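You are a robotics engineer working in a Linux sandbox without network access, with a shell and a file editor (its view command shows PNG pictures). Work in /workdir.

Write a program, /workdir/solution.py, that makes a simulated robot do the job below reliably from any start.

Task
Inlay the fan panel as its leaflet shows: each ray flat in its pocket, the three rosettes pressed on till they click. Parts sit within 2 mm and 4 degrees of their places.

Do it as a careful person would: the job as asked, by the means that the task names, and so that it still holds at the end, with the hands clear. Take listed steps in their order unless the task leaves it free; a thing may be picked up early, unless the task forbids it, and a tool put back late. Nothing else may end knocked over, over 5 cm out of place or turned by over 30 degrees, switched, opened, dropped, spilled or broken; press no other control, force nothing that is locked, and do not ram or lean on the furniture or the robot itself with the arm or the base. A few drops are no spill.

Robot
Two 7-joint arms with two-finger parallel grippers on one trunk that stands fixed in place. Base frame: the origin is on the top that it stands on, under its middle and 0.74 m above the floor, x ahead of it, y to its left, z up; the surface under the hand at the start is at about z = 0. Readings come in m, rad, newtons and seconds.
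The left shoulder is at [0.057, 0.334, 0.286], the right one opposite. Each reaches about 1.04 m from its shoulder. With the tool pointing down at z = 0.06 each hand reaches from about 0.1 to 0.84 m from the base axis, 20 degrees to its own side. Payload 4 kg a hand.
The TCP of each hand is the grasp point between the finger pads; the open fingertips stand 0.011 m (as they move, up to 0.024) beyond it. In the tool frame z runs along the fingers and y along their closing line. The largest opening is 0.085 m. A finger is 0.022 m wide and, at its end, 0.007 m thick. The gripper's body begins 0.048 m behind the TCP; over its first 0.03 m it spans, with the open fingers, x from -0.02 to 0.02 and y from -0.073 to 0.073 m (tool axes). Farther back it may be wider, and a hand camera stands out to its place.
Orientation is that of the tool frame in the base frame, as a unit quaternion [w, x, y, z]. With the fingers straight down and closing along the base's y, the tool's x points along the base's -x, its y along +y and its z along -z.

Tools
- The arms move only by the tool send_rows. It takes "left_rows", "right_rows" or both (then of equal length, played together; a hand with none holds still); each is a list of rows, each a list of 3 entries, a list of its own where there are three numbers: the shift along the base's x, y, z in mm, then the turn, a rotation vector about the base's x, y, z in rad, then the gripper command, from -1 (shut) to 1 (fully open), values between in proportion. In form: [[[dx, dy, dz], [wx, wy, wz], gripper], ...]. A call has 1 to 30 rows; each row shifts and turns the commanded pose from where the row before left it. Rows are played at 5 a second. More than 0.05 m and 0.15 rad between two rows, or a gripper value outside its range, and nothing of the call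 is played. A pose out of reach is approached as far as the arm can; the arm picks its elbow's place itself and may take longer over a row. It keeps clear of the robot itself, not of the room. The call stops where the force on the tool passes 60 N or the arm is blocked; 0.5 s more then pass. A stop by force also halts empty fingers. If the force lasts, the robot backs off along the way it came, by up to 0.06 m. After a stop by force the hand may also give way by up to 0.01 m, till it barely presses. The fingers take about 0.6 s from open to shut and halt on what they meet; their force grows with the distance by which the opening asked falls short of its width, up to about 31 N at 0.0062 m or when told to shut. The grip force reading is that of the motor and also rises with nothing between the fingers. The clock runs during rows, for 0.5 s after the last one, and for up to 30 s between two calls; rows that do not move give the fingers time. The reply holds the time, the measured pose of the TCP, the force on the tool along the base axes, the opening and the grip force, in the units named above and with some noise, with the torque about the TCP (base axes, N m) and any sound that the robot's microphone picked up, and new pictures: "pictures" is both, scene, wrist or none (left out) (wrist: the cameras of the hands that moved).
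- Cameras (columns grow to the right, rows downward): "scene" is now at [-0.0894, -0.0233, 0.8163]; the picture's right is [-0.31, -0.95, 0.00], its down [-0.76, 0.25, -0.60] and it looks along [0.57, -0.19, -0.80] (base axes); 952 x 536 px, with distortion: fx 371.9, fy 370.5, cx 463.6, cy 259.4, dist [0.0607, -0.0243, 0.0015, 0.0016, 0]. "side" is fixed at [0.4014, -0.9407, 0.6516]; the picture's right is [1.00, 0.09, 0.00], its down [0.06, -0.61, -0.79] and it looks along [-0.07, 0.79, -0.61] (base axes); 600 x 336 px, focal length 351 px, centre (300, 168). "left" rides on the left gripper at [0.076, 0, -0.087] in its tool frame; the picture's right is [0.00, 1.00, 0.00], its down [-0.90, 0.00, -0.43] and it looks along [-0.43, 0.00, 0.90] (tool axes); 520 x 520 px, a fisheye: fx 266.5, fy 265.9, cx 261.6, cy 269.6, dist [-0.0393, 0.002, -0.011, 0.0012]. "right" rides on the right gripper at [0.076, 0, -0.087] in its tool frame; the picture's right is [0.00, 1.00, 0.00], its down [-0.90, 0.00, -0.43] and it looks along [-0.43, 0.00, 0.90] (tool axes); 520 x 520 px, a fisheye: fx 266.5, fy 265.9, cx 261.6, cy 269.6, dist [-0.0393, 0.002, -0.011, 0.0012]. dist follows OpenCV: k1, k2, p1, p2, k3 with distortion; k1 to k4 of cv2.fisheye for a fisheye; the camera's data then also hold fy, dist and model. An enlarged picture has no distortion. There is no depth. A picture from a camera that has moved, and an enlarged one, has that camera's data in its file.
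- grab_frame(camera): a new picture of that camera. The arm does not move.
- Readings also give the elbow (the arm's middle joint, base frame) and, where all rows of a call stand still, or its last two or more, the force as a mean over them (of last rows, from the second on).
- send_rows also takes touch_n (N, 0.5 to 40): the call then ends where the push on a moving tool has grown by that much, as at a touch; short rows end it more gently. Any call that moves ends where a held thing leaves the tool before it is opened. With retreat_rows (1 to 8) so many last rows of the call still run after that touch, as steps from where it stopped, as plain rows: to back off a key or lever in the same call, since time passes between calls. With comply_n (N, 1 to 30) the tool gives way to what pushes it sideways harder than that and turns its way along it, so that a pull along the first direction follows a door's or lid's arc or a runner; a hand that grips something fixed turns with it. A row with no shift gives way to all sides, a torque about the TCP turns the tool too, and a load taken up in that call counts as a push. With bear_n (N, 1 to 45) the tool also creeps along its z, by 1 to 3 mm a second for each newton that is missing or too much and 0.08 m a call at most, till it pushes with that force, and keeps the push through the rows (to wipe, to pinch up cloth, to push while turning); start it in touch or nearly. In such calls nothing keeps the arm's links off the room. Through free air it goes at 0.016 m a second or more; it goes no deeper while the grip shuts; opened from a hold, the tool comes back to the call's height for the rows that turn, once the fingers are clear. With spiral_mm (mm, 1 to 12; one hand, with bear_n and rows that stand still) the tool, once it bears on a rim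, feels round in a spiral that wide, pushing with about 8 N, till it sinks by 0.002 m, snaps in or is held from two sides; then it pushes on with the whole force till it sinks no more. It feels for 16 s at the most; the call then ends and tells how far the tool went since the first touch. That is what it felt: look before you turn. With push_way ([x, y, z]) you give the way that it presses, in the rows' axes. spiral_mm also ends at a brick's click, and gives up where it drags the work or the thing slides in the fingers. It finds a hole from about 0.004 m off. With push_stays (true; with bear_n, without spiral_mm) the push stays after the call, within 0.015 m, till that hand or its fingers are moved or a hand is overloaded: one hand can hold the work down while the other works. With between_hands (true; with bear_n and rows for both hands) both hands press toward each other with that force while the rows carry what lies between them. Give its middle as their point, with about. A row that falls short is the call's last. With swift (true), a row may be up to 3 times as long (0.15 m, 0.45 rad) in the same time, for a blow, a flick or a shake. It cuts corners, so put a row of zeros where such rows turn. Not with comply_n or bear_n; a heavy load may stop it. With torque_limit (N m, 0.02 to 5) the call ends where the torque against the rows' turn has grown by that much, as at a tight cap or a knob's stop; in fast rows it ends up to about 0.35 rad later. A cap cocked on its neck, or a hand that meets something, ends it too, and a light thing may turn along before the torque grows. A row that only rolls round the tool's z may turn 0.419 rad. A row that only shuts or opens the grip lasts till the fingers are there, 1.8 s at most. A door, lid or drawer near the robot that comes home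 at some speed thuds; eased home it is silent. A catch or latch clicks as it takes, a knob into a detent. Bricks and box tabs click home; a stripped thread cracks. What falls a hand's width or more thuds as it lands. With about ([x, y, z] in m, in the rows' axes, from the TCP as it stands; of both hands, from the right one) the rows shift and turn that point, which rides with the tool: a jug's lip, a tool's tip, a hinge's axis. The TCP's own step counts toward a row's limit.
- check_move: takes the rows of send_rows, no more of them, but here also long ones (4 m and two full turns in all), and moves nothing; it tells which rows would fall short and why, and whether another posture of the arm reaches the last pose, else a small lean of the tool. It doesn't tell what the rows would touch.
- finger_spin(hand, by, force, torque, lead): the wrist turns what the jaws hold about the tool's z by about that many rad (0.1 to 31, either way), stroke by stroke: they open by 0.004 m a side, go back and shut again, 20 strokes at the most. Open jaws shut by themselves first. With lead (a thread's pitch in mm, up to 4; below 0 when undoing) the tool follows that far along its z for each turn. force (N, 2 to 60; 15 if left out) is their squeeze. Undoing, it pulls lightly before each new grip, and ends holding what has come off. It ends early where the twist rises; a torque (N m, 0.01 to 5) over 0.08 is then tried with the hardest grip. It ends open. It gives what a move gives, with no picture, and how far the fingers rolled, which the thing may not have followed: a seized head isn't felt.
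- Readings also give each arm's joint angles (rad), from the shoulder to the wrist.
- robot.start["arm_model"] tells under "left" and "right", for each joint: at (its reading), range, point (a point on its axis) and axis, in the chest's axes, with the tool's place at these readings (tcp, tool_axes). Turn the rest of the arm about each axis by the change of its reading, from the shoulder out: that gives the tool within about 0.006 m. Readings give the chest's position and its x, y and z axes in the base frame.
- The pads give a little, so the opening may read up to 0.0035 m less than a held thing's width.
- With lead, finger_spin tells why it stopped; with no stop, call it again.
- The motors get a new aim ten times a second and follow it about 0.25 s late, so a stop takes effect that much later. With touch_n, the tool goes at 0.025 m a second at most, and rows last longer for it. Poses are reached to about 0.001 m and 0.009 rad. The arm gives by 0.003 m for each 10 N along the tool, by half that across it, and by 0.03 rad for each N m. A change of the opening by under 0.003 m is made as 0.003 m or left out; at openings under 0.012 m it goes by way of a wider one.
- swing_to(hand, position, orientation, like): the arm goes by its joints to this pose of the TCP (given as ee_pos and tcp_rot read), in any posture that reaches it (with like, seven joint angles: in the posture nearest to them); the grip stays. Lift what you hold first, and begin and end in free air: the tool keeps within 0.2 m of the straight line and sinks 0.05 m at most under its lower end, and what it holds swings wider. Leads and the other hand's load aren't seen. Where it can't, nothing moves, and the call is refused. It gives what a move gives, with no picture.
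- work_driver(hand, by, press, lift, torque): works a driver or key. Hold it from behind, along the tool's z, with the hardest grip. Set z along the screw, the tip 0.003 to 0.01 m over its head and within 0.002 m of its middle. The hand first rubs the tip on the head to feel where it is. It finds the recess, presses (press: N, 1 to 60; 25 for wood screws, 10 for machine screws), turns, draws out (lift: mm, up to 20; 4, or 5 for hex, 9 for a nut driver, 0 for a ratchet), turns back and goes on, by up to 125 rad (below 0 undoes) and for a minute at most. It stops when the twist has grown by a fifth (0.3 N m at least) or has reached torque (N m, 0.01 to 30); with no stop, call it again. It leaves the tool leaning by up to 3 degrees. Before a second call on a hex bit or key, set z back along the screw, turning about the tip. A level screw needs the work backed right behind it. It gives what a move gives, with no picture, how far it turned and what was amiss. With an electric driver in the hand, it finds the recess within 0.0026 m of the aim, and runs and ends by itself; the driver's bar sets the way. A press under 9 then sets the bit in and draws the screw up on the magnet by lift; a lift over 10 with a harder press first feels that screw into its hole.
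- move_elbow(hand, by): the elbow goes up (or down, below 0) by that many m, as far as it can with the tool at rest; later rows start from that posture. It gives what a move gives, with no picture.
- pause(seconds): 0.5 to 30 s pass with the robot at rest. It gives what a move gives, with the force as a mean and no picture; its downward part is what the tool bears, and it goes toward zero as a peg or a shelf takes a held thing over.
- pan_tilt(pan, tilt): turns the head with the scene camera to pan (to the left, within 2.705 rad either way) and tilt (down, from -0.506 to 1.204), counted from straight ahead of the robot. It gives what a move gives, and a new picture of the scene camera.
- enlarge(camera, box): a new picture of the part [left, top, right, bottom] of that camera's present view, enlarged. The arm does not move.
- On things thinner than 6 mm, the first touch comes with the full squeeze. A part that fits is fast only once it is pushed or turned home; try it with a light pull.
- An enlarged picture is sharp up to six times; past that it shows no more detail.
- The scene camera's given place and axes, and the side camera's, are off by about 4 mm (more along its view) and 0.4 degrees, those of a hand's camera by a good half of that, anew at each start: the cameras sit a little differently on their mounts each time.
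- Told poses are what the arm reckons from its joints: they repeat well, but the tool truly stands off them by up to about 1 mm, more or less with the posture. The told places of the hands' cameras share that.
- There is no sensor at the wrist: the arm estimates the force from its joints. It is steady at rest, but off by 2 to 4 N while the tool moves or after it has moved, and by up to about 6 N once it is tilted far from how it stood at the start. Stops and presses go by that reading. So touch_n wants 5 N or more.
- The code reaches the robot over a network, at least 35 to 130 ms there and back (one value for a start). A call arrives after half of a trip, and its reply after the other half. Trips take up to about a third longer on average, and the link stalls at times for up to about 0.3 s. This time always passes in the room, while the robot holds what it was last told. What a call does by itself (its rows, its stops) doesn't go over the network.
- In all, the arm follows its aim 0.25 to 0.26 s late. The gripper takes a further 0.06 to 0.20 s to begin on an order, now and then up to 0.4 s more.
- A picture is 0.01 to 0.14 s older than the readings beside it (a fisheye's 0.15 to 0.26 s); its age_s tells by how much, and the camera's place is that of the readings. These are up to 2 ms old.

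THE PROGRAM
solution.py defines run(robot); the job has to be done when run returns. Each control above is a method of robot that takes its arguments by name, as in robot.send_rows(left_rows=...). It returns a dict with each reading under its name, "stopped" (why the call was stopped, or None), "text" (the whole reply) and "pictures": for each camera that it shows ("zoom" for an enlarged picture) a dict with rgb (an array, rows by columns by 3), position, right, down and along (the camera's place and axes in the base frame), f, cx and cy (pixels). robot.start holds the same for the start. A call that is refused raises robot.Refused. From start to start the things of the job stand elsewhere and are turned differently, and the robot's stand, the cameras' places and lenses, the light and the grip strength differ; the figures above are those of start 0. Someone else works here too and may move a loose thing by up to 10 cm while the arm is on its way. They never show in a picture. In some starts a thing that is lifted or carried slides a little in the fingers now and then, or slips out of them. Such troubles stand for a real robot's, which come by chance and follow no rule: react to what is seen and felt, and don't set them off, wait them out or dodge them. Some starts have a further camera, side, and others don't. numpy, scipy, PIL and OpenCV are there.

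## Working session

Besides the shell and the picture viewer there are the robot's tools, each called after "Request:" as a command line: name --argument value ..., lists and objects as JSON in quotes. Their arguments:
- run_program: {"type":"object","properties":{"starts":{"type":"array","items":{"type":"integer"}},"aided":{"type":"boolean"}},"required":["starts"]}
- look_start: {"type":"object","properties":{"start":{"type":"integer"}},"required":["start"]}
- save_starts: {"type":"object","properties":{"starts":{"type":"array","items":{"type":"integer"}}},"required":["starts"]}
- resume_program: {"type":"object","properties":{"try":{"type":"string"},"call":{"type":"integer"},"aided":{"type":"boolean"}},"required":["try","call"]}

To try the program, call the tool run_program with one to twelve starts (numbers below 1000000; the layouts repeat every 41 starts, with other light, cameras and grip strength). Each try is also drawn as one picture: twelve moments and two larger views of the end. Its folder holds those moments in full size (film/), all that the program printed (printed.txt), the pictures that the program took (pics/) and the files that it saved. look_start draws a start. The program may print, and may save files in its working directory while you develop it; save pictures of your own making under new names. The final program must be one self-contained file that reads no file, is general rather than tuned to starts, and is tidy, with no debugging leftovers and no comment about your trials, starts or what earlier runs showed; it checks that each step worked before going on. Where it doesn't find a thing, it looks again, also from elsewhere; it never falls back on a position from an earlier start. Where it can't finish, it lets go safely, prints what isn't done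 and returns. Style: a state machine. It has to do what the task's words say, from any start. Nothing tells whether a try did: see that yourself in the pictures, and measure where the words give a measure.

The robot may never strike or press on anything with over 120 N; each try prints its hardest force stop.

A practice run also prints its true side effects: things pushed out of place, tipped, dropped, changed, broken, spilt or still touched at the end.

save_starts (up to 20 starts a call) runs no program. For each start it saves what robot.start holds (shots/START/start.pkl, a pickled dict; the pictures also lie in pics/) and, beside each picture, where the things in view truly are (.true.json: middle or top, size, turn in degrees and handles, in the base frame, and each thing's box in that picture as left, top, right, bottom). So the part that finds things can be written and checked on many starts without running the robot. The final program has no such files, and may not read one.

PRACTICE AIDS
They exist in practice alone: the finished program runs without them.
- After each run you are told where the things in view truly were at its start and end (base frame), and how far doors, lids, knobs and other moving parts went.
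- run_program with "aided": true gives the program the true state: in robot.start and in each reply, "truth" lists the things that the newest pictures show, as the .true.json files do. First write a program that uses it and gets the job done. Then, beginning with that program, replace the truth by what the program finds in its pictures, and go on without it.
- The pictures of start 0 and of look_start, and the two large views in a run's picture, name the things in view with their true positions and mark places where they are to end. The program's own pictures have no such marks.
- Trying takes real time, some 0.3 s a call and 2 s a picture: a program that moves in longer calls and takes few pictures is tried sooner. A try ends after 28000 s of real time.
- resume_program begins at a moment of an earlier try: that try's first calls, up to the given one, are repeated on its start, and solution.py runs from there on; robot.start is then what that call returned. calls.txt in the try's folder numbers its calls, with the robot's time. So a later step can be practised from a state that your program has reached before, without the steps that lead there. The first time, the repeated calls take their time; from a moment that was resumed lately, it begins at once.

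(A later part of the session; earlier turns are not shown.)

```bash
cd /workdir && wc -l main.py && sed -n 1,480p main.py
```

```text
1427 main.py
"""Inlay the fan panel: nine rays into their pockets, then three rosettes onto their pegs.

Everything is found with the hand cameras, by fitting the known shapes to the edges in a picture.
A held part and the panel are measured from the same camera place, so that the errors of arm and
camera cancel where it counts. Lengths are in mm, angles in rad, poses are 4 x 4 matrices.
"""
from contextlib import suppress
from dataclasses import dataclass
from functools import partial
from itertools import product

import cv2
import numpy as np
from numpy.linalg import inv, norm
from scipy.optimize import least_squares, linear_sum_assignment
from scipy.spatial.transform import Rotation


# ------------------------------------------------------------------ geometry

def frame(shift=(0, 0, 0), turn=(0, 0, 0)):
    pose = np.eye(4)
    pose[:3, :3] = Rotation.from_rotvec(turn).as_matrix()
    pose[:3, 3] = shift
    return pose


def level(x=0, y=0, z=0, yaw=0):
    return frame((x, y, z), (0, 0, yaw))


def raised(pose, by):
    return level(z=by) @ pose


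def put(pose, points):
    return np.asarray(points, float) @ pose[:3, :3].T + pose[:3, 3]


def turn_of(pose):
    return Rotation.from_matrix(pose[:3, :3]).as_rotvec()


def yaw_of(pose):
    return np.arctan2(pose[1, 0], pose[0, 0])


def tilt_of(pose):
    return np.arccos(np.clip(pose[2, 2], -1, 1))


def toppled(pose):
    return tilt_of(pose) > np.radians(35)


def wrap(angle, period=2 * np.pi):
    return (angle + period / 2) % period - period / 2


def gap(a, b):
    """Distance and angle between two poses."""
    between = inv(a) @ b
    return norm(between[:3, 3]), norm(turn_of(between))


def blend(a, b, share):
    """The pose that lies this share of the way from a to b."""
    between = inv(a) @ b
    return a @ frame(share * between[:3, 3], share * turn_of(between))


def circle(x, y, radius, count=32):
    angles = np.arange(count) * 2 * np.pi / count
    return np.c_[x + radius * np.cos(angles), y + radius * np.sin(angles)]


def mirrored(half):
    """Anticlockwise outline from its lower half, given from the left end to the right end."""
    half = np.array(half, float)
    return np.vstack([half, half[-2:0:-1] * (1, -1)])


def inset(outline, by):
    side = np.roll(outline, -1, 0) - outline
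    after = side[:, ::-1] * (-1, 1) / norm(side, axis=1, keepdims=True)
    before = np.roll(after, 1, 0)
    return outline + by * (after + before) / (1 + (after * before).sum(1, keepdims=True))


def layers(*rings):
    """Corners of a convex solid from its (outline, height) rings."""
    return np.vstack([np.c_[outline, np.full(len(outline), z)] for outline, z in rings])


def block(xs, ys, zs):
    return np.array([(x, y, z) for x in np.linspace(*xs, 3) for y in np.linspace(*ys, 3) for z in zs])


def along_sides(corners, counts):
    """Points and directions along a closed line, so many on each of its sides."""
    sides = np.roll(corners, -1, 0) - corners
    index = np.repeat(np.arange(len(corners)), counts)
    share = (np.arange(len(index)) - (np.cumsum(counts) - counts)[index] + 0.5) / counts[index]
    return corners[index] + share[:, None] * sides[index], sides[index]


ANY, DARKER_INSIDE, NEW_MATERIAL = range(3)     # what marks an edge in a picture
EDGE = np.dtype([("point", float, 3), ("direction", float, 3), ("kind", int), ("wall", float), ("weight", float),
                 ("hue", float, 2)])


def edge_samples(points, directions, kind, wall=0.0, weight=1.0, hue=np.nan):
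    """Points on an edge; wall is the height of a face that rises from it to a second edge, hue that of its body."""
    samples = np.zeros(len(points), EDGE)
    for name, value in zip(EDGE.names, (points, directions, kind, wall, weight, hue)):
        samples[name] = value
    return samples


# ------------------------------------------------------------------ the kit

DOWN = np.diag([-1.0, 1.0, -1.0, 1.0])      # the tool pointing down, at no yaw
FINGERTIP = np.array([(-11, 0, 24), (11, 0, 24)], float)      # its corners when shut, in the tool's frame
LEANS = (0, 5, -5, 10, -10, 15, -15, 20, -20, 26, -26, 32, 38, 44)      # degrees; the camera rises with them
PINCH_SLACK = np.radians(25)                # by this much the fingers themselves turn a rim that they pinch
LAY_ROLL = np.radians(48)                   # a pinched part that leans so far falls onto its underside
PART_HEIGHT = 23.0
BOARD_TOP, POCKET_FLOOR, PANEL_TOP, HUB_TOP, PEG_HEIGHT = 9.0, 20.0, 27.0, 32.0, 10.0


def tips_at(tool, x, z):
    """The tool, shifted till its shut fingertips stand over (x, 0) and reach down to z."""
    tips = put(tool, FINGERTIP)
    return frame((x - tips[:, 0].mean(), -tips[:, 1].mean(), z - tips[:, 2].min())) @ tool


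@dataclass(eq=False)
class Shape:
    """A part in its own frame, whose origin is the middle of its underside."""
    name: str
    outline: np.ndarray
    body: list              # convex solids
    wall: float             # the height of the body's upright side
    handle: np.ndarray      # the ridge or boss that the fingers take
    width: float            # of the handle where it is taken
    shoulder: float         # the height down to which the fingertips may go
    entry: float            # how far over its home it first meets the panel
    petals: int             # 1 for a ray
    topple: float           # its tilt where it lies on handle and rim

    @property
    def half_width(self):
        return self.outline[:, 1].max()

    def edges(self, view, pose):
        """Samples of the silhouettes of body and handle."""
        solids = self.body + [self.handle]
        covered = view.cover([put(pose, solid) for solid in solids])
        from_top = put(inv(pose), view.pose[:3, 3])[2] > 0
        hue = view.median(view.hues, self.face(pose))
        found = []
        for solid in solids:
            pixels = view.pixels(put(pose, solid))
            hull = cv2.convexHull(pixels.astype(np.float32), returnPoints=False)[:, 0]
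            lengths = norm(np.roll(pixels[hull], -1, 0) - pixels[hull], axis=1)
            points, directions = along_sides(solid[hull], np.ceil(lengths / 5).astype(int).clip(0, 150))
            at, outward = view.across(pose, points, directions)
            outer = view.pick(covered, at + 2.5 * outward) == 0
            samples = edge_samples(points, directions, np.where(outer, NEW_MATERIAL, ANY),
                                   (self.wall - points[:, 2]).clip(0), np.where(outer, 1.0, 0.4), hue)
            found.append(samples[points[:, 2] > self.shoulder + 4 if solid is self.handle and from_top else outer])
        return np.concatenate(found)

    def solids(self, pose):
        return [put(pose, solid) for solid in self.body + [self.handle]]

    def face(self, pose):
        """Spots all over the part's face."""
        return put(pose, layers(*[(self.outline * share, 10) for share in (0.2, 0.35, 0.5, 0.65, 0.8)]))

    def lowest(self, pose):
        return np.vstack(self.solids(pose))[:, 2].min()

    def resting(self, pose):
        """The ways in which the part may rest about this pose: upright first, then toppled to each side."""
        middle = (0, 0, PART_HEIGHT / 3)
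        axes = circle(0, 0, self.topple, 2 if self.petals == 1 else 8)
        for x, y in [(0, 0), *axes]:
            turned = level(yaw=yaw_of(pose)) @ frame(turn=(x, y, 0))
            shift = put(pose, middle) - put(turned, middle)
            yield level(*shift[:2], self.lowest(pose) - self.lowest(turned)) @ turned

    def apart(self, pose, other):
        """The most by which the outline at one pose stands beside that at another, seen from above."""
        rim = layers((self.outline, 0))
        return norm((put(pose, rim) - put(other, rim))[:, :2], axis=1).max()

    def grips(self):
        """(lean in degrees, pose of the tool in the part's frame) for each way to take the handle.

        The fingers stand in line with a rosette's petals: set askew, they would turn it as they press.
        """
        for heading, lean in product(np.linspace(0, 2 * np.pi, max(self.petals, 2), endpoint=False), LEANS):
            tool = level(yaw=heading) @ frame(turn=(0, np.radians(lean), 0)) @ DOWN
            along = 0 if self.petals > 1 else np.clip(18 + 50 * tool[0, 2], 18, 36)
            yield lean, tips_at(tool, along, self.shoulder)


def ray_shape():
    outline = mirrored([(-62.5, 0), (-57.95, -5.36), (36.35, -21.97), (54.6, -17.1), (62.5, 0)])
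    plate = layers((inset(outline, 1.2), 0), (outline, 2), (outline, 10), (inset(outline, 1.6), 12))
    ridge = layers(*[(circle(x, 0, radius - less, 12), z) for x, radius in ((-21.5, 5.5), (38.2, 10.5))
                     for z, less in ((12, 0), (20.3, 0), (22, 0.4), (PART_HEIGHT, 3))])
    return Shape("ray", outline, [plate], 10, ridge, width=20, shoulder=12.5, entry=PANEL_TOP - POCKET_FLOOR,
                 petals=1, topple=np.radians(136))


def rosette_shape(name, petals, radii, boss, topple):
    angles = np.linspace(-1, 1, 9) * np.pi / petals
    radii = np.r_[radii[:0:-1], radii]
    rims = [np.c_[radii * np.cos(angles + turn), radii * np.sin(angles + turn)]
            for turn in np.arange(petals) * 2 * np.pi / petals]
    wedges = [np.vstack([rim, np.roll(rim[[0, -1]], 1, 0) * -0.2]) for rim in rims]
    knob = layers(*[(circle(0, 0, boss * share), z)
                    for z, share in ((4.5, 1), (17.6, 1), (21, 0.72), (PART_HEIGHT, 0.35))])
    return Shape(name, np.vstack(rims), [layers((wedge, 0), (wedge, 4.5)) for wedge in wedges], 4.5, knob,
                 width=2 * boss, shoulder=9.0, entry=PEG_HEIGHT, petals=petals, topple=np.radians(topple))


RAY = ray_shape()
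LARGE = rosette_shape("large rosette", 12, [47.1, 46.7, 45.5, 43.6, 41.5], boss=15.0, topple=155)
SMALL = rosette_shape("small rosette", 8, [21.15, 20.95, 20.4, 19.6, 18.6], boss=9.6, topple=128)

# The panel's frame has its origin on the table under the hub; the fan opens toward +y.
POCKET_ANGLES = np.radians(np.arange(10, 180, 20))
POCKET = mirrored([(36.44, 0), (41.38, -5.84), (136.11, -22.51), (154.61, -17.49), (162.8, 0)])
PANEL_OUTLINE = np.vstack([circle(0, 0, 176, 120)[:61], [(-184, 0), (-184, -52), (184, -52), (184, 0)]])
PANEL_MIDDLE = (0, 60, PANEL_TOP)


def rim_samples(corners, kind):
    lengths = norm(np.roll(corners, -1, 0) - corners, axis=1)
    return edge_samples(*along_sides(corners, np.ceil(lengths / 3).astype(int)), kind)


POCKET_RIMS = [rim_samples(put(level(yaw=angle), layers((POCKET, PANEL_TOP))), DARKER_INSIDE)
               for angle in POCKET_ANGLES]
HUB_RIM = rim_samples(layers((circle(0, 0, 30, 48), HUB_TOP)), ANY)
PANEL_RIM = rim_samples(layers((PANEL_OUTLINE, PANEL_TOP)), NEW_MATERIAL)


def panel_edges(view, pose, inlaid=()):
    """Samples of the rims of hub and pockets and of the panel's silhouette, where no inlaid part hides them."""
    rim = PANEL_RIM.copy()
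    facing = np.cross(rim["direction"], put(inv(pose), view.pose[:3, 3]) - rim["point"])[:, 2] < 0
    rim["point"][facing, 2], rim["wall"][facing] = 0, PANEL_TOP
    samples = np.concatenate(POCKET_RIMS + [HUB_RIM, rim])
    hidden = view.cover([solid for place in inlaid for solid in place.shape.solids(pose @ place.pose)], margin=2)
    return samples[view.pick(hidden, view.pixels(put(pose, samples["point"]))) == 0]


@dataclass(eq=False)
class Place:
    """Where a part belongs, in the panel's frame."""
    name: str
    step: int               # in the leaflet
    shape: Shape
    wood: str
    pose: np.ndarray
    filled: bool = False
    attempts: int = 0

    def poses(self, panel):
        """The poses of the part at home, one for each petal that may point along the panel."""
        petals = self.shape.petals
        return [panel @ self.pose @ level(yaw=2 * np.pi * k / petals) for k in range(petals)]

    def miss(self, panel, pose):
        """How far a part at this pose is from home: sideways, upward, and its angle."""
        home = min(self.poses(panel), key=lambda home: gap(home, pose)[1])
        off = inv(home) @ pose
        return norm(off[:2, 3]), off[2, 3], norm(turn_of(off))


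def leaflet_places():
    woods = "walnut lime cherry lime walnut lime cherry lime walnut".split()
    steps = {"walnut": 2, "cherry": 3, "lime": 4}
    places = [Place(f"{wood} ray in pocket {k + 1}", steps[wood], RAY, wood,
                    level(yaw=angle) @ level(99.7, 0, POCKET_FLOOR))
              for k, (wood, angle) in enumerate(zip(woods, POCKET_ANGLES))]
    places.append(Place("large rosette", 5, LARGE, "cherry", level(0, 0, HUB_TOP)))
    places += [Place(f"{side} small rosette", 6, SMALL, "walnut", level(x, -27, PANEL_TOP))
               for side, x in (("right", 158), ("left", -158))]
    return places


@dataclass(eq=False)
class Part:
    shape: Shape
    wood: str
    pose: np.ndarray
    support: float = 0.0    # the share of its outline that the picture bore out
    missed: bool = False    # whether the fingers failed to take its handle

    def pinches(self, bed):
        """For a toppled part: (lean, tool at its raised rim, tool that lays it on the bed) for each way."""
        rim = put(self.pose, layers((self.shape.outline, self.shape.wall / 2)))
        top = rim[rim[:, 2].argmax()]
        at_top = level(*top, np.arctan2(-self.pose[0, 2], self.pose[1, 2]))     # the handle faces its +y
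        along = -put(inv(at_top), self.pose[:3, 3])[0]
        overhang = tilt_of(self.pose) - np.pi / 2
        roll = overhang - np.clip(overhang, -PINCH_SLACK, PINCH_SLACK)
        across, height = self.shape.half_width * np.array([1 - 2 * np.sin(LAY_ROLL), 2 * np.cos(LAY_ROLL)])
        for heading, lean, end in product((0, np.pi), (0, 10, -10, 20), (0, np.pi)):
            tool = level(yaw=heading) @ frame(turn=(0, np.radians(lean), 0)) @ DOWN @ level(z=-12)
            yield (lean, at_top @ frame(turn=(-roll, 0, 0)) @ tool,
                   bed @ level(yaw=end) @ frame((along, across, height), (LAY_ROLL, 0, 0)) @ tool)


# ------------------------------------------------------------------ seeing

# Tones (log green, log red/green, log green/blue), counted from that of the oak panel.
TONES = {"walnut": (-0.7, 0.04, -0.28), "cherry": (-0.35, 0.25, -0.03), "lime": (0.24, -0.12, -0.22),
         "oak": (-0.1, 0.0, 0.0), "shaded oak": (-0.7, 0.05, 0.08), "table": (-0.2, -0.41, -0.28),
         "board": (-0.05, -0.28, -0.5), "paper": (0.5, -0.17, -0.36), "grey": (-1.0, -0.19, -0.39),
         "yellow": (0.1, 0.0, 0.7)}
TONE_SPREAD = (0.35, 0.06, 0.1)
OPPONENT = np.array([[0.3, 0.5, 0.2], [1.2, -1.2, 0], [0.5, 0.5, -1.0]], np.float32)
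NUDGES = [frame(nudge[:3], nudge[3:]) for nudge in 1e-4 * np.eye(6)]
CELL = 3.0                                  # mm for each cell of a view from above


def tones(rgb):
    logs = np.log(np.asarray(rgb, np.float32) + 4)
    return np.stack([logs[..., 1], logs[..., 0] - logs[..., 1], logs[..., 1] - logs[..., 2]], -1)


def unlikeness(seen, material):
    return (((seen - TONES[material]) / TONE_SPREAD) ** 2).sum(-1)


def likeness(rgb, oak):
    """For each material, how likely it is that the colours show it."""
    seen = tones(rgb) - oak
    misfit = np.array([unlikeness(seen, material) for material in TONES])
    weights = np.exp((misfit.min(0) - misfit) / 2)
    return dict(zip(TONES, (weights / weights.sum(0)).astype(np.float32)))


def camera_pose(picture):
    axes = np.array([picture["right"], picture["down"], picture["along"]], float).T
    return frame(1000 * np.array(picture["position"]), Rotation.from_matrix(axes).as_rotvec())


def project(lens, points):
    """Pixels of points that are given in the camera's frame."""
    flat = points[..., :2] / np.maximum(points[..., 2:], 1.0)
    if lens.get("model") == "fisheye":
        radius = np.maximum(norm(flat, axis=-1, keepdims=True), 1e-9)
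        angle = np.arctan(radius).clip(0, 1.25)
        flat = flat / radius * angle * np.polyval([*lens["dist"][::-1], 1], angle ** 2)
    return flat * (lens["f"], lens.get("fy", lens["f"])) + (lens["cx"], lens["cy"])


def gripper_solids(tool, opening):
    """Blocks that hold the fingers and their links at this opening."""
    half = opening / 2
    tip = 24 - 52.5 * (1 - np.sqrt(1 - ((half - 4.8) / 57.15) ** 2))
    blocks = [block((-12, 12), (half - 1, half + 8), (tip - 40, tip + 1)),
              block((-9, 9), (half, half + 15), (tip - 40, tip - 3)),
              block((-15, 15), (half - 1, half + 22), (tip - 52, tip - 32)),
              block((-21, 21), (half / 2 + 5, half / 2 + 28), (-75, tip - 47)),
              block((-21, 21), (half / 2 + 28, half / 2 + 52), (-75, tip - 47)),
              block((-30, 38), (0, 45), (-90, -66))]
    blocks += [corners * (1, -1, 1) for corners in blocks]
    return [put(tool, corners) for corners in blocks]


class View:
    """A picture of a hand camera, with what is known to stand in the way masked out."""

    def __init__(self, picture, hand):
        self.lens = picture
        self.rgb = np.ascontiguousarray(picture["rgb"])
        self.told = camera_pose(picture)
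        self.pose = self.told @ hand.camera_error
        self.inverse = inv(self.pose)
        self.colours = cv2.GaussianBlur(self.rgb.astype(np.float32) @ OPPONENT.T, (0, 0), 0.8)
        self.hues = cv2.GaussianBlur(np.ascontiguousarray(tones(self.rgb)[..., 1:]), (0, 0), 1.1)
        height, width = self.rgb.shape[:2]
        self.clear = np.zeros((height, width), np.uint8)
        self.clear[4:-4, 4:-4] = 1
        if picture.get("model") == "fisheye":
            rows, columns = np.ogrid[:height, :width]
            self.clear[np.hypot(columns - picture["cx"], rows - picture["cy"]) > 0.93 * picture["f"]] = 0
        self.hide(gripper_solids(hand.pose, hand.opening))

    def pixels(self, points):
        return project(self.lens, put(self.inverse, points))

    def pick(self, image, pixels):
        """The image's values at these pixels; 0 outside of it."""
        height, width = image.shape[:2]
        columns, rows = np.rint(pixels).astype(int).T
        inside = (columns >= 0) & (columns < width) & (rows >= 0) & (rows < height)
        return image[rows.clip(0, height - 1), columns.clip(0, width - 1)] * inside

    def median(self, image, points):
        """The image's median over those of the points that are in sight; NaN if they are too few."""
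        pixels = self.pixels(points)
        columns, rows = np.rint(pixels[self.pick(self.clear, pixels) > 0]).astype(int).T
        return np.median(image[rows, columns], 0) if len(rows) >= 5 else np.full(image.shape[2], np.nan)

    def cover(self, solids, margin=0):
        """A mask of the convex solids, grown by so many pixels."""
        mask = np.zeros_like(self.clear)
        for solid in solids:
            hull = cv2.convexHull(np.rint(self.pixels(solid).clip(-4000, 4000) * 4).astype(np.int32))
            cv2.fillConvexPoly(mask, hull, 1, shift=2)
        return cv2.dilate(mask, np.ones((2 * margin + 1,) * 2, np.uint8))

    def hide(self, solids):
        self.clear[self.cover(solids, margin=3) > 0] = 0

    def across(self, pose, points, directions):
        """Where points of a line appear, and the line's normal there."""
        at = self.pixels(put(pose, points))
        step = directions / norm(directions, axis=1, keepdims=True) * 0.05
        tangent = self.pixels(put(pose, points + step)) - at
        return at, tangent[:, ::-1] * (1, -1) / (norm(tangent, axis=1, keepdims=True) + 1e-12)

    @staticmethod
    def profiles(image, at, normal, offsets):
        """The image's values along each normal, at each of the offsets."""
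        tangent = normal[:, ::-1] * (-1, 1)
        grid = (at[:, None, None] + offsets[:, None, None] * normal[:, None, None]
                + np.arange(-2, 3)[:, None] * tangent[:, None, None]).reshape(len(at), -1, 2)
        return cv2.remap(image, grid.astype(np.float32), None, cv2.INTER_CUBIC,
                         borderMode=cv2.BORDER_REPLICATE).reshape(len(at), len(offsets), 5, -1).mean(2)

    def slopes(self, image, at, normal, offsets):
        """The image's change along each normal, at each of the offsets."""
        profile = self.profiles(image, at, normal, np.r_[offsets[0] - 0.5, offsets, offsets[-1] + 0.5])
        return profile[:, 2:] - profile[:, :-2]

    def seek(self, pose, samples, reach):
        """The samples in sight, how each shifts with the pose, and the offset and strength of its edge."""
        at, normal = self.across(pose, samples["point"], samples["direction"])
        seen = self.pick(self.clear, at) > 0
        samples, at, normal = samples[seen], at[seen], normal[seen]
        if len(samples) < 25:
            return None
        offsets = np.arange(-reach - 0.5, reach + 0.51, 0.5)
        kind = samples["kind"][:, None]
        slope = self.slopes(self.colours, at, normal, offsets)
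        size = np.where(kind == DARKER_INSIDE, (-slope[..., 0]).clip(0), norm(slope, axis=2))
        wall_top = self.pixels(put(pose, samples["point"] + samples["wall"][:, None] * (0, 0, 1)))
        hue, second = (norm(self.slopes(self.hues, line, normal, offsets), axis=2) for line in (at, wall_top))
        within = self.profiles(self.hues, at, normal, offsets - 2.5)
        foreign = np.nan_to_num(norm(within - samples["hue"][:, None], axis=2) / 0.1) ** 4
        parting = (hue + np.minimum(second, 2 * hue)) / (1 + foreign)
        merit = np.where(kind == NEW_MATERIAL, np.sqrt(size) * parting, size)
        before, peak, after = size[:, :-2], size[:, 1:-1], size[:, 2:]
        merit = merit[:, 1:-1] * (peak > before) * (peak >= after) * np.exp(-0.5 * (offsets[1:-1] / reach) ** 2)
        best = np.arange(len(at)), merit.argmax(1)
        fine = 0.25 * (before - after)[best] / np.minimum((before - 2 * peak + after)[best], -1e-6)
        real = (merit[best] > 0) & ((kind[:, 0] != NEW_MATERIAL) | (hue[:, 1:-1][best] > 0.012))
        shifts = [((self.pixels(put(pose @ nudge, samples["point"])) - at) * normal).sum(1) / 1e-4 for nudge in NUDGES]
        return samples, np.stack(shifts, 1), offsets[1:-1][best[1]] + fine.clip(-0.5, 0.5), peak[best] * real

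    def from_above(self, z):
        """The picture laid on the level z: colours, where they count, and each cell's place."""
        span = np.arange(-1.05, 1.05, CELL / (self.pose[2, 3] - z)) * (self.pose[2, 3] - z)
        xs, ys = np.meshgrid(span + self.pose[0, 3], span + self.pose[1, 3])
        places = np.stack([xs, ys, np.full_like(xs, z)], -1)
        grid = self.pixels(places).astype(np.float32)
        rgb = cv2.remap(cv2.GaussianBlur(self.rgb, (0, 0), 0.7), grid, None, cv2.INTER_LINEAR)
        return rgb, cv2.remap(self.clear, grid, None, cv2.INTER_NEAREST).astype(np.float32), places
```

```bash
cd /workdir && sed -n 480,950p main.py
```

```text
def fit(views, edges, start, spread, reaches):
    """Move a pose till its edges lie on the pictures', held to the start by the spread of each axis.

    Gives the pose and the share of the visible outline that has an edge under it, in the worst view.
    """
    pose, support = start, 0.0
    prior = np.diag(1 / np.square(spread, dtype=float))
    for reach in reaches:
        found = [view.seek(pose, edges(view, pose), reach) for view in views]
        if None in found:
            return start, 0.0
        samples, slopes, offset, strength = map(np.concatenate, zip(*found))
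        drift = inv(start) @ pose
        pull = prior @ np.r_[drift[:3, 3], turn_of(drift)]
        step = np.zeros(6)
        for scale in np.maximum(reach * np.array([1, 0.5, 0.3, 0.2, 0.2]), 0.4):
            weight = samples["weight"] * (strength / 8).clip(0, 1) / (1 + ((offset - slopes @ step) / scale) ** 2)
            weighted = slopes.T * weight / max(1.0, scale) ** 2
            step = np.linalg.solve(weighted @ slopes + prior, weighted @ offset - pull)
        pose = pose @ frame(step[:3], step[3:])
        support = min(np.average((np.abs(offset - slopes @ step) < 0.9 * len(views)) & (strength > 2.5),
                                 weights=samples["weight"] ** 3) for samples, slopes, offset, strength in found)
    return pose, support


def best_of(fits):
    return max(fits, key=lambda fitted: fitted[1])


def either_way_up(fitter, shape, guess):
    """The fit of a loose part; unless it plainly lies upright, the other ways to rest are tried too."""
    fits = [fitter(guess)]
    if fits[0][1] < 0.85 or toppled(fits[0][0]):
        fits += map(fitter, shape.resting(guess))
    return best_of((pose, support - 0.1 * toppled(pose)) for pose, support in fits)


def matches(mask, valid, outline, angles, cell, border):
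    """For each cell, how well the outline set there encloses the mask, and at which of the angles."""
    half = int((norm(outline, axis=1).max() + border) / cell) + 2
    evidence = ((mask - 0.3) * valid).astype(np.float32)
    best, turned = np.full(mask.shape, -1, np.float32), np.zeros(mask.shape)
    for angle in angles:
        corners = put(level(yaw=angle), layers((outline, 0)))[:, :2] / cell + half
        inside = cv2.fillPoly(np.zeros((2 * half + 1,) * 2, np.uint8), [np.rint(corners * 8).astype(np.int32)],
                              1, shift=3)
        distance = cv2.distanceTransform(1 - inside, cv2.DIST_L2, 3) * cell
        around = (distance > 0) & (distance <= border)
        score = cv2.filter2D(evidence, -1, inside / inside.sum() - around / around.sum(),
                             borderType=cv2.BORDER_CONSTANT)
        turned[score > best] = angle
        best = np.maximum(best, score)
    return best, turned


def fit_panel(view, guess, inlaid=(), spread=(10, 10, 0.1, 0.001, 0.001, 0.1), reaches=(6, 4, 2, 2)):
    """The panel's pose near the guess, and its support."""
    return fit([view], partial(panel_edges, inlaid=inlaid), guess, spread, reaches)


def find_panel(view, inlaid):
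    """The panel's pose wherever it lies in the view, or None."""
    rgb, valid, places = (image[::2, ::2] for image in view.from_above(PANEL_TOP))
    warmth = tones(rgb)[..., 1:].sum(-1)
    wooden = np.clip((warmth - np.percentile(warmth[valid > 0], 15) - 0.2) / 0.15, 0, 1)
    score, turned = matches(wooden, valid, PANEL_OUTLINE - PANEL_MIDDLE[:2], np.radians(np.arange(0, 360, 4)),
                            2 * CELL, 16)
    cell = np.unravel_index(score.argmax(), score.shape)
    guess = level(*places[cell], turned[cell]) @ frame(np.negative(PANEL_MIDDLE))
    spread = (20, 20, 5, 0.01, 0.01, 0.1)
    near, _ = fit_panel(view, guess, inlaid, spread, (10, 8, 6, 4))
    pose, support = best_of(fit_panel(view, near @ level(yaw=np.radians(20 * pockets)), inlaid, spread)
                            for pockets in range(-4, 5))
    return pose if support > 0.75 else None


def find_leaflet(views, oak):
    """The middle of the leaflet's foot, a wide edge with paper behind it and none before, or None."""
    kernel = np.zeros((int(LEAFLET_WIDTH / CELL) | 1, 25), np.float32)
    kernel[:, 14:] = 1 / kernel[:, 14:].size
    for view in views:
        rgb, valid, places = view.from_above(0)
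        paper = likeness(rgb, oak)["paper"] * valid
        behind, before = (cv2.filter2D(paper, -1, side, borderType=cv2.BORDER_CONSTANT)
                          for side in (kernel, kernel[:, ::-1].copy()))
        score = behind - before
        cell = np.unravel_index((score - places[..., 0] / 1000).argmax(), score.shape)
        if score[cell] > 0.42:
            return places[cell]
    return None


def wood_at(view, shape, pose, oak):
    """The wood that the view shows on a part at this pose, or None."""
    seen = tones(view.median(view.rgb, shape.face(pose))) - oak
    misfit, wood = min((unlikeness(seen, wood), wood) for wood in ("walnut", "cherry", "lime"))
    return wood if misfit < 12 else None


def outside(outline, pose, point):
    """How far a point lies outside of an outline at this pose; below 0 within it."""
    x, y, _ = put(inv(pose), point)
    return -cv2.pointPolygonTest(outline.astype(np.float32), (x, y), True)


def find_parts(view, kinds, oak, panel, inlaid):
    """The loose parts of these (shape, wood) kinds that a wide view shows."""
    rgb, valid, places = view.from_above(BOARD_TOP + 11)
    masks, parts = likeness(rgb, oak), []
    for shape, wood in kinds:
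        angles = np.arange(0, 2 * np.pi, np.radians(6)) if shape is RAY else np.arange(4) * np.pi / 2 / shape.petals
        alike = [solid for place in inlaid if place.wood == wood for solid in place.shape.solids(panel @ place.pose)]
        taken = view.pick(view.cover(alike), view.pixels(places).reshape(-1, 2)).reshape(valid.shape)
        score, turned = matches(masks[wood], valid * (1 - taken), shape.outline, angles, CELL, 10)
        for _ in range(8):
            cell = np.unravel_index(score.argmax(), score.shape)
            if score[cell] < 0.4:
                break
            middle, eye = places[cell], view.pose[:3, 3]
            ground = PANEL_TOP if outside(PANEL_OUTLINE, panel, middle) < 0 else BOARD_TOP
            middle = middle + (eye - middle) * (ground - BOARD_TOP) / (eye[2] - middle[2])
            fitter = partial(fit, [view], shape.edges, spread=(10, 10, 4, 0.15, 0.1, 0.2), reaches=(6, 4, 3, 2, 2))
            pose, support = either_way_up(fitter, shape, level(*middle[:2], ground, turned[cell]))
            if support > 0.7 and wood_at(view, shape, pose, oak) == wood:
                parts.append(Part(shape, wood, pose, support))
            score[norm(places - places[cell], axis=-1) < 28] = -1
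    return parts


def fit_part(views, shape, guess, spread):
    """Pose and support of a part near the guess in close views; other tilts are tried if need be."""
    scale = views[0].lens["f"] / put(views[0].inverse, guess[:3, 3])[2]
    reaches = [*np.rint(np.clip(scale * np.array([5, 3.5, 2, 1.2]), 3, 36)), 3, 2, 2]
    best = best_of(fit(views, shape.edges, guess, spread, reaches[first:]) for first in (3, 0))
    for turn in np.kron(np.diag(np.minimum(spread[3:], (0.35, 0.15, 0.15))), [[1], [-1]]):
        if best[1] > 0.85:
            break
        start = guess @ frame((0, 0, 8), turn) @ level(z=-8)
        best = best_of([best, fit(views, shape.edges, start, spread, reaches)])
    return best


# ------------------------------------------------------------------ moving

WRIST = (0, 0, -310)                        # the wrist's centre in the tool's frame
WRIST_RANGE = (252, 718)                    # its distances from the shoulder that the elbow allows
LANE_X = 330.0                              # out of the shoulders' dead zones, short of the leaflet
LEAFLET_WIDTH, LEAFLET_HEIGHT, LEAFLET_DEPTH, LEAFLET_SLOPE = 420.0, 265.0, 195.0, 0.6
COLUMNS = np.array([(15, 0, 58, 130), (60, 330, 52, 330), (60, -330, 52, 330)])     # x, y, radius, height
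HAND_BALLS = np.array([(0, 0, 5, 22), (0, 35, -45, 30), (0, -35, -45, 30), (76, 0, -90, 28),
                       (-58, 0, -100, 28), (45, 0, -155, 50), (0, 0, -150, 48), (0, 0, -230, 48),
                       (0, 0, -310, 58)], float)


def wrists_apart(a, b):
    return norm(put(a, WRIST) - put(b, WRIST))


def clearance(tools, leaflet, load=None):
    """The least room between a hand at these poses, with its load, and the leaflet, wall and robot."""
    balls = HAND_BALLS if load is None else np.vstack([HAND_BALLS, np.c_[load, np.full(len(load), 5)]])
    x, y, z = np.concatenate([put(tool, balls[:, :3]) for tool in tools]).T
    rooms = [np.maximum(np.hypot(x - cx, y - cy) - radius, z - height) for cx, cy, radius, height in COLUMNS]
    if leaflet is not None:
        face = (leaflet[0] + LEAFLET_SLOPE * z - x) / np.hypot(1, LEAFLET_SLOPE)
        rooms.append(np.max([face, np.abs(y - leaflet[1]) - LEAFLET_WIDTH / 2, z - LEAFLET_HEIGHT], 0))
        rooms.append(leaflet[0] + LEAFLET_DEPTH - x)
    return (np.min(rooms, 0) - np.tile(balls[:, 3], len(tools))).min()


class Hand:
    """One arm with its gripper and camera."""

    def __init__(self, robot, name):
        self.robot, self.name = robot, name
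        self.side = 1 if name == "left" else -1
        self.shoulder = np.array([60.0, 330.0 * self.side, 286.0])
        self.camera_error = np.eye(4)
        self.oak = None
        self.parked = False
        self.clicked = False
        self.shunned = []                   # poses that did not serve for the present part
        self.grip = 1.0
        self.read(robot.start)
        self.aim = self.pose                # where the rows sent so far lead; the arm scatters about it
        self.lens = robot.start["pictures"].get(name) or robot.grab_frame(camera=name)["pictures"][name]
        self.mount = inv(self.pose) @ camera_pose(self.lens)
        self.first_view = View(self.lens, self)

    def read(self, reply):
        self.reply = reply
        self.clicked |= "snap" in str(reply.get("heard")) or "click" in str(reply.get("heard"))
        w, x, y, z = reply[f"{self.name}_tcp_rot"]
        self.pose = frame(1000 * np.array(reply[f"{self.name}_ee_pos"]), Rotation.from_quat((x, y, z, w)).as_rotvec())
        self.opening = 1000 * reply[f"{self.name}_grip_width"]
        self.push = reply[f"{self.name}_wrist_force"][2]
        joints, bearing = reply[f"{self.name}_joint angles"], self.bearing(self.pose)
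        rough = bearing + self.side * (np.pi - joints[6])
        self.yaw = rough + wrap(self.split(self.pose)[1] - rough)
        self.twisted = abs(joints[0] + self.side * bearing) > 1.2

    @staticmethod
    def split(pose):
        """A tool pose as its lean from straight down (a rotation vector) and its yaw."""
        axis = np.cross((0, 0, -1), pose[:3, 2])
        lean = axis / max(norm(axis), 1e-12) * np.arccos(np.clip(-pose[2, 2], -1, 1))
        return lean, yaw_of(frame(turn=-lean) @ pose @ DOWN)

    def bearing(self, pose):
        """The direction from the shoulder to the wrist, seen from above."""
        x, y, _ = put(pose, WRIST) - self.shoulder
        return np.arctan2(y, x)

    def winding(self, pose):
        """The yaw by which to reach a pose, and how far that winds the wrist from mid-range."""
        middle = self.bearing(pose) + np.pi * self.side
        wound = wrap(self.split(pose)[1] - middle)
        return middle + wound, abs(wound)

    def reaches(self, pose):
        return WRIST_RANGE[0] < norm(put(pose, WRIST) - self.shoulder) < WRIST_RANGE[1]

    def path(self, start, yaw, goals, step, swing=0.13):
        """Poses from the start through the goals, no more than step and swing apart, and the last yaw."""
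        poses = []
        for goal in goals:
            (lean, _), (goal_lean, goal_yaw) = self.split(start), self.split(goal)
            shift, turn = goal[:3, 3] - start[:3, 3], wrap(goal_yaw - yaw)
            if abs(turn) > 0.35 or norm(shift[:2]) > 100:
                turn = self.winding(goal)[0] - yaw
            count = int(max(norm(shift) / step, (abs(turn) + norm(goal_lean - lean)) / swing)) + 1
            poses += [frame(start[:3, 3] + share * shift, lean + share * (goal_lean - lean))
                      @ level(yaw=yaw + share * turn) @ DOWN for share in np.arange(1, count + 1) / count]
            start, yaw = goal, yaw + turn
        return poses, yaw

    def route(self, start, yaw, goal, leaflet, load=None):
        """Goals that lead to a pose: straight, or by way of the free lane where that has more room."""
        def in_lane(pose):
            return level(x=LANE_X - pose[0, 3]) @ pose

        def merit(goals):
            poses = self.path(start, yaw, goals, 30, 0.25)[0]
            return min(clearance(poses, leaflet, load), 20) - 10 * sum(not self.reaches(pose) for pose in poses)

        return max(([goal], [in_lane(start), goal], [in_lane(goal), goal], [in_lane(start), in_lane(goal), goal]),
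                   key=lambda goals: merit(goals) - len(goals))

    def rows(self, poses):
        return [[(after[:3, 3] - before[:3, 3]).tolist(), turn_of(after @ inv(before)).tolist(), self.grip]
                for before, after in zip([self.aim] + poses, poses)]

    def can_follow(self, goals):
        rows = self.rows(self.path(self.aim, self.yaw, goals, 400, 0.8)[0])
        try:
            return "fall short" not in self.robot.check_move(**{f"{self.name}_rows": rows})["text"]
        except self.robot.Refused:
            return False

    def send(self, poses, **options):
        """Play one row to each pose; tells whether all were played to their end."""
        self.parked = False
        self.read(self.robot.send_rows(**{f"{self.name}_rows": self.rows(poses)}, **options))
        played = self.reply["stopped"] is None and "out of reach" not in self.reply["text"]
        self.aim = blend(poses[-1], self.pose, 0.35) if played and "bear_n" not in options else self.pose
        return played

    def move(self, *goals, step=35, **options):
        """Go through the goals and come to rest; tells whether the hand arrived."""
        poses = self.path(self.aim, self.yaw, goals, step)[0] + [goals[-1]]
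        legs = np.array_split(poses, len(poses) // 28 + 1)
        return all(self.send(list(leg), **options) for leg in legs) and gap(self.pose, goals[-1])[0] < 6

    def feel(self, goal, force, near=0.0):
        """Go toward the goal till something is touched; tells whether the hand came so near to it.

        The force reading is rough, so a touch farther off counts only if it is felt again on the same spot.
        """
        for _ in range(4):
            before = self.pose
            self.move(goal, step=4, touch_n=force)
            if gap(self.pose, goal)[0] < near or gap(self.pose, before)[0] < 1:
                break
        return gap(self.pose, goal)[0] < near

    def swing(self, pose):
        """Go to a pose by the joints, into the plain posture with the elbow up and a little outward."""
        x, y, z, w = Rotation.from_matrix(pose[:3, :3]).as_quat()
        bearing, yaw = self.bearing(pose), self.winding(pose)[0]
        like = [-self.side * bearing - 0.4, 0.4, -0.5, 1.5, 0, 1.3, np.pi - self.side * (yaw - bearing)]
        self.read(self.robot.swing_to(hand=self.name, position=(pose[:3, 3] / 1000).tolist(),
                                      orientation=[w, x, y, z], like=like))
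        self.aim = self.pose

    def open_to(self, opening):
        self.grip = float(np.clip(opening / 42.5 - 1, -1, 1))
        self.send([self.aim] * 3)

    def bear(self, force, **options):
        """Push down with this force, and keep pushing."""
        self.send([self.aim] * 5, bear_n=force, push_way=[0, 0, -1], **options)

    def ease(self):
        """Take back the push till the hand barely presses."""
        depth = self.pose[2, 3]
        for _ in range(5):
            if self.push < 3 or self.pose[2, 3] > depth + 0.7:
                break
            self.send([raised(self.aim, 0.28 * self.push)] * 3)
            self.aim = self.pose

    def wide_view(self):
        return View(self.robot.grab_frame(camera=self.name)["pictures"][self.name], self)

    def close_view(self, shape, pose, margin):
        """An enlarged view of a part at this pose."""
        rim = shape.outline * (1 + margin / norm(shape.outline, axis=1, keepdims=True))
        points = put(pose, layers((rim, 0), (rim * 0.8, PART_HEIGHT)))
        pixels = project(self.lens, put(inv(self.pose @ self.mount @ self.camera_error), points))
        size = np.array(self.lens["rgb"].shape[1::-1])
        low = np.clip(pixels.min(0), 0, size - 60)
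        high = np.clip(pixels.max(0), low + 50, size - 1)
        reply = self.robot.enlarge(camera=self.name, box=[int(value) for value in (*low, *high)])
        return View(reply["pictures"]["zoom"], self)


def calibrate(sightings):
    """The camera's error on its mount, and the panel's pose, from (told camera pose, panel in camera) pairs.

    The third value is the largest disagreement that is left between the sightings.
    """
    marks = layers((circle(0, 60, 110, 6), PANEL_TOP))
    first = sightings[0][0] @ sightings[0][1]

    def unpack(values):
        return frame(values[:3], values[3:6]), level(*values[6:8], 0, values[8])

    def misfit(values):
        error, panel = unpack(values)
        return np.concatenate([(put(told @ error @ seen, marks) - put(panel, marks)).ravel()
                               for told, seen in sightings] + [values[:6] * (0.6, 0.6, 0.3, 350, 350, 350)])

    solved = least_squares(misfit, np.r_[np.zeros(6), first[:2, 3], yaw_of(first)], x_scale="jac")
    return *unpack(solved.x), np.abs(solved.fun[:-6]).max()


# ------------------------------------------------------------------ the job

HOVER = 45.0                                # over a grip, for looking
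CARRY_Z = 62.0                              # a carried part's underside clears all that is inlaid
LOOK_Z, PARK_Z, SEARCH_Z = 240.0, 260.0, 300.0
MOST_RETRIES, MOST_ATTEMPTS, MOST_STEPS, MOST_COST = 3, 18, 1200, 100.0
LYING = (15, 15, 6, 0.3, 0.2, 0.3)          # how far a fit may move a part that lies loose
HELD = (6, 6, 4, 0.15, 0.15, 0.15)          # a rosette between the fingers
HELD_RAY = (6, 6, 4, 0.002, 0.004, 0.15)    # a ray, whose flat sides keep it from rolling
SLIPPED_RAY = (6, 6, 4, 0.002, 0.15, 0.15)  # and one that has pitched in the fingers


class Stuck(Exception):
    """The job can't go on."""


@dataclass(eq=False)
class Plan:
    hand: Hand
    part: Part
    place: Place
    grip: np.ndarray        # the tool in the part's frame
    cost: float
    petal: int = 0          # which of the place's poses the part is to take
    rest: object = None     # for a toppled part, the tool's pose that lays it down upright
    retries: int = 0        # how often the part has been brought to its place anew in this grip

    @property
    def pick(self):
        return self.part.pose @ self.grip

    @property
    def held(self):
        """The part's pose while it is in the fingers."""
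        return self.hand.pose @ inv(self.grip)

    def home(self, panel):
        return self.place.poses(panel)[self.petal]

    def touch(self, panel):
        """The tool's pose with its shut fingertips on the middle of the part at home."""
        return self.home(panel) @ tips_at(self.grip, 0, PART_HEIGHT)

    def ends(self, panel):
        """The tool's poses at the end of the move."""
        return [self.home(panel) @ self.grip, self.touch(panel)] if self.rest is None else [self.rest]


class Job:
    """The state machine: each state is a method that returns the next one, or None at the end."""

    def __init__(self, robot):
        self.robot = robot
        self.hands = [Hand(robot, "right"), Hand(robot, "left")]
        self.places = leaflet_places()
        self.panel = None
        self.leaflet = None
        self.loose = []
        self.beds = []                      # where parts have lain, so that there is room for one
        self.plan = None
        self.holding = False
        self.searches = 0

    def run(self):
        state = self.find_panel
        try:
            for _ in range(MOST_STEPS):
                state = state()
                if state is None:
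                    break
        except (Stuck, self.robot.Refused) as reason:
            print(f"Stopping: {reason}")
        self.let_go()
        missing = [place.name for place in self.places if not place.filled]
        print("Not done: " + ", ".join(missing) if missing else "The fan panel is inlaid.")

    # ---- helpers

    def travel(self, hand, goal, load=None):
        """Bring a hand to a pose, never lower on the way than at the higher end."""
        top = max(hand.pose[2, 3], goal[2, 3]) if load is not None else max(min(hand.pose[2, 3], 130), goal[2, 3], 105)
        return hand.move(*self.way(hand, hand.pose, hand.yaw, goal, min(top, 130), load))

    def way(self, hand, start, yaw, goal, floor, load=None):
        """Goals from a start to a pose that cross the table with the TCP at the floor's height or over."""
        distance, angle = gap(start, goal)
        if distance < 25 and angle < 0.3:
            return [goal]
        up, over = (raised(pose, max(floor - pose[2, 3], 0)) for pose in (start, goal))
        goals = [up] + hand.route(up, yaw, over, self.leaflet, load) + [goal]
        return [pose for before, pose in zip([start] + goals, goals) if max(gap(before, pose)) > 0.01]

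    def look_pose(self, hand, x, y, z=LOOK_Z, yaw=0.0):
        """A pose from which the hand's camera looks down on (x, y), or as near to that as it reaches."""
        least = hand.side * hand.bearing(level(x, y) @ DOWN) + 0.5
        pose = level(x, y, z, hand.side * max(hand.side * yaw, least)) @ level(x=10) @ DOWN
        for _ in range(40):
            if hand.reaches(pose):
                break
            outward = (put(pose, WRIST) - hand.shoulder) * (1, 1, 0)
            pose = frame(outward / norm(outward) * (10 if norm(outward) < 400 else -10)) @ pose
        return pose

    def park(self, hand):
        """Take a hand out of the way, and set its arm right."""
        if hand.parked:
            return
        goal = level(400, 570 * hand.side, PARK_Z, np.clip(hand.yaw * hand.side, 1.3, 5.5) * hand.side) @ DOWN
        if not self.travel(hand, goal):
            hand.move(raised(hand.pose, PARK_Z - hand.pose[2, 3]))
        with suppress(self.robot.Refused):
            hand.swing(goal)
        hand.parked = True

    def make_way_for(self, hand):
        for other in self.hands:
            if other is not hand:
                self.park(other)

    def inlaid(self):
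        return [place for place in self.places if place.filled]

    def sight_panel(self, hand, in_the_way):
        """The panel's pose as the hand sees it past these solids, or None if it has gone from its place."""
```

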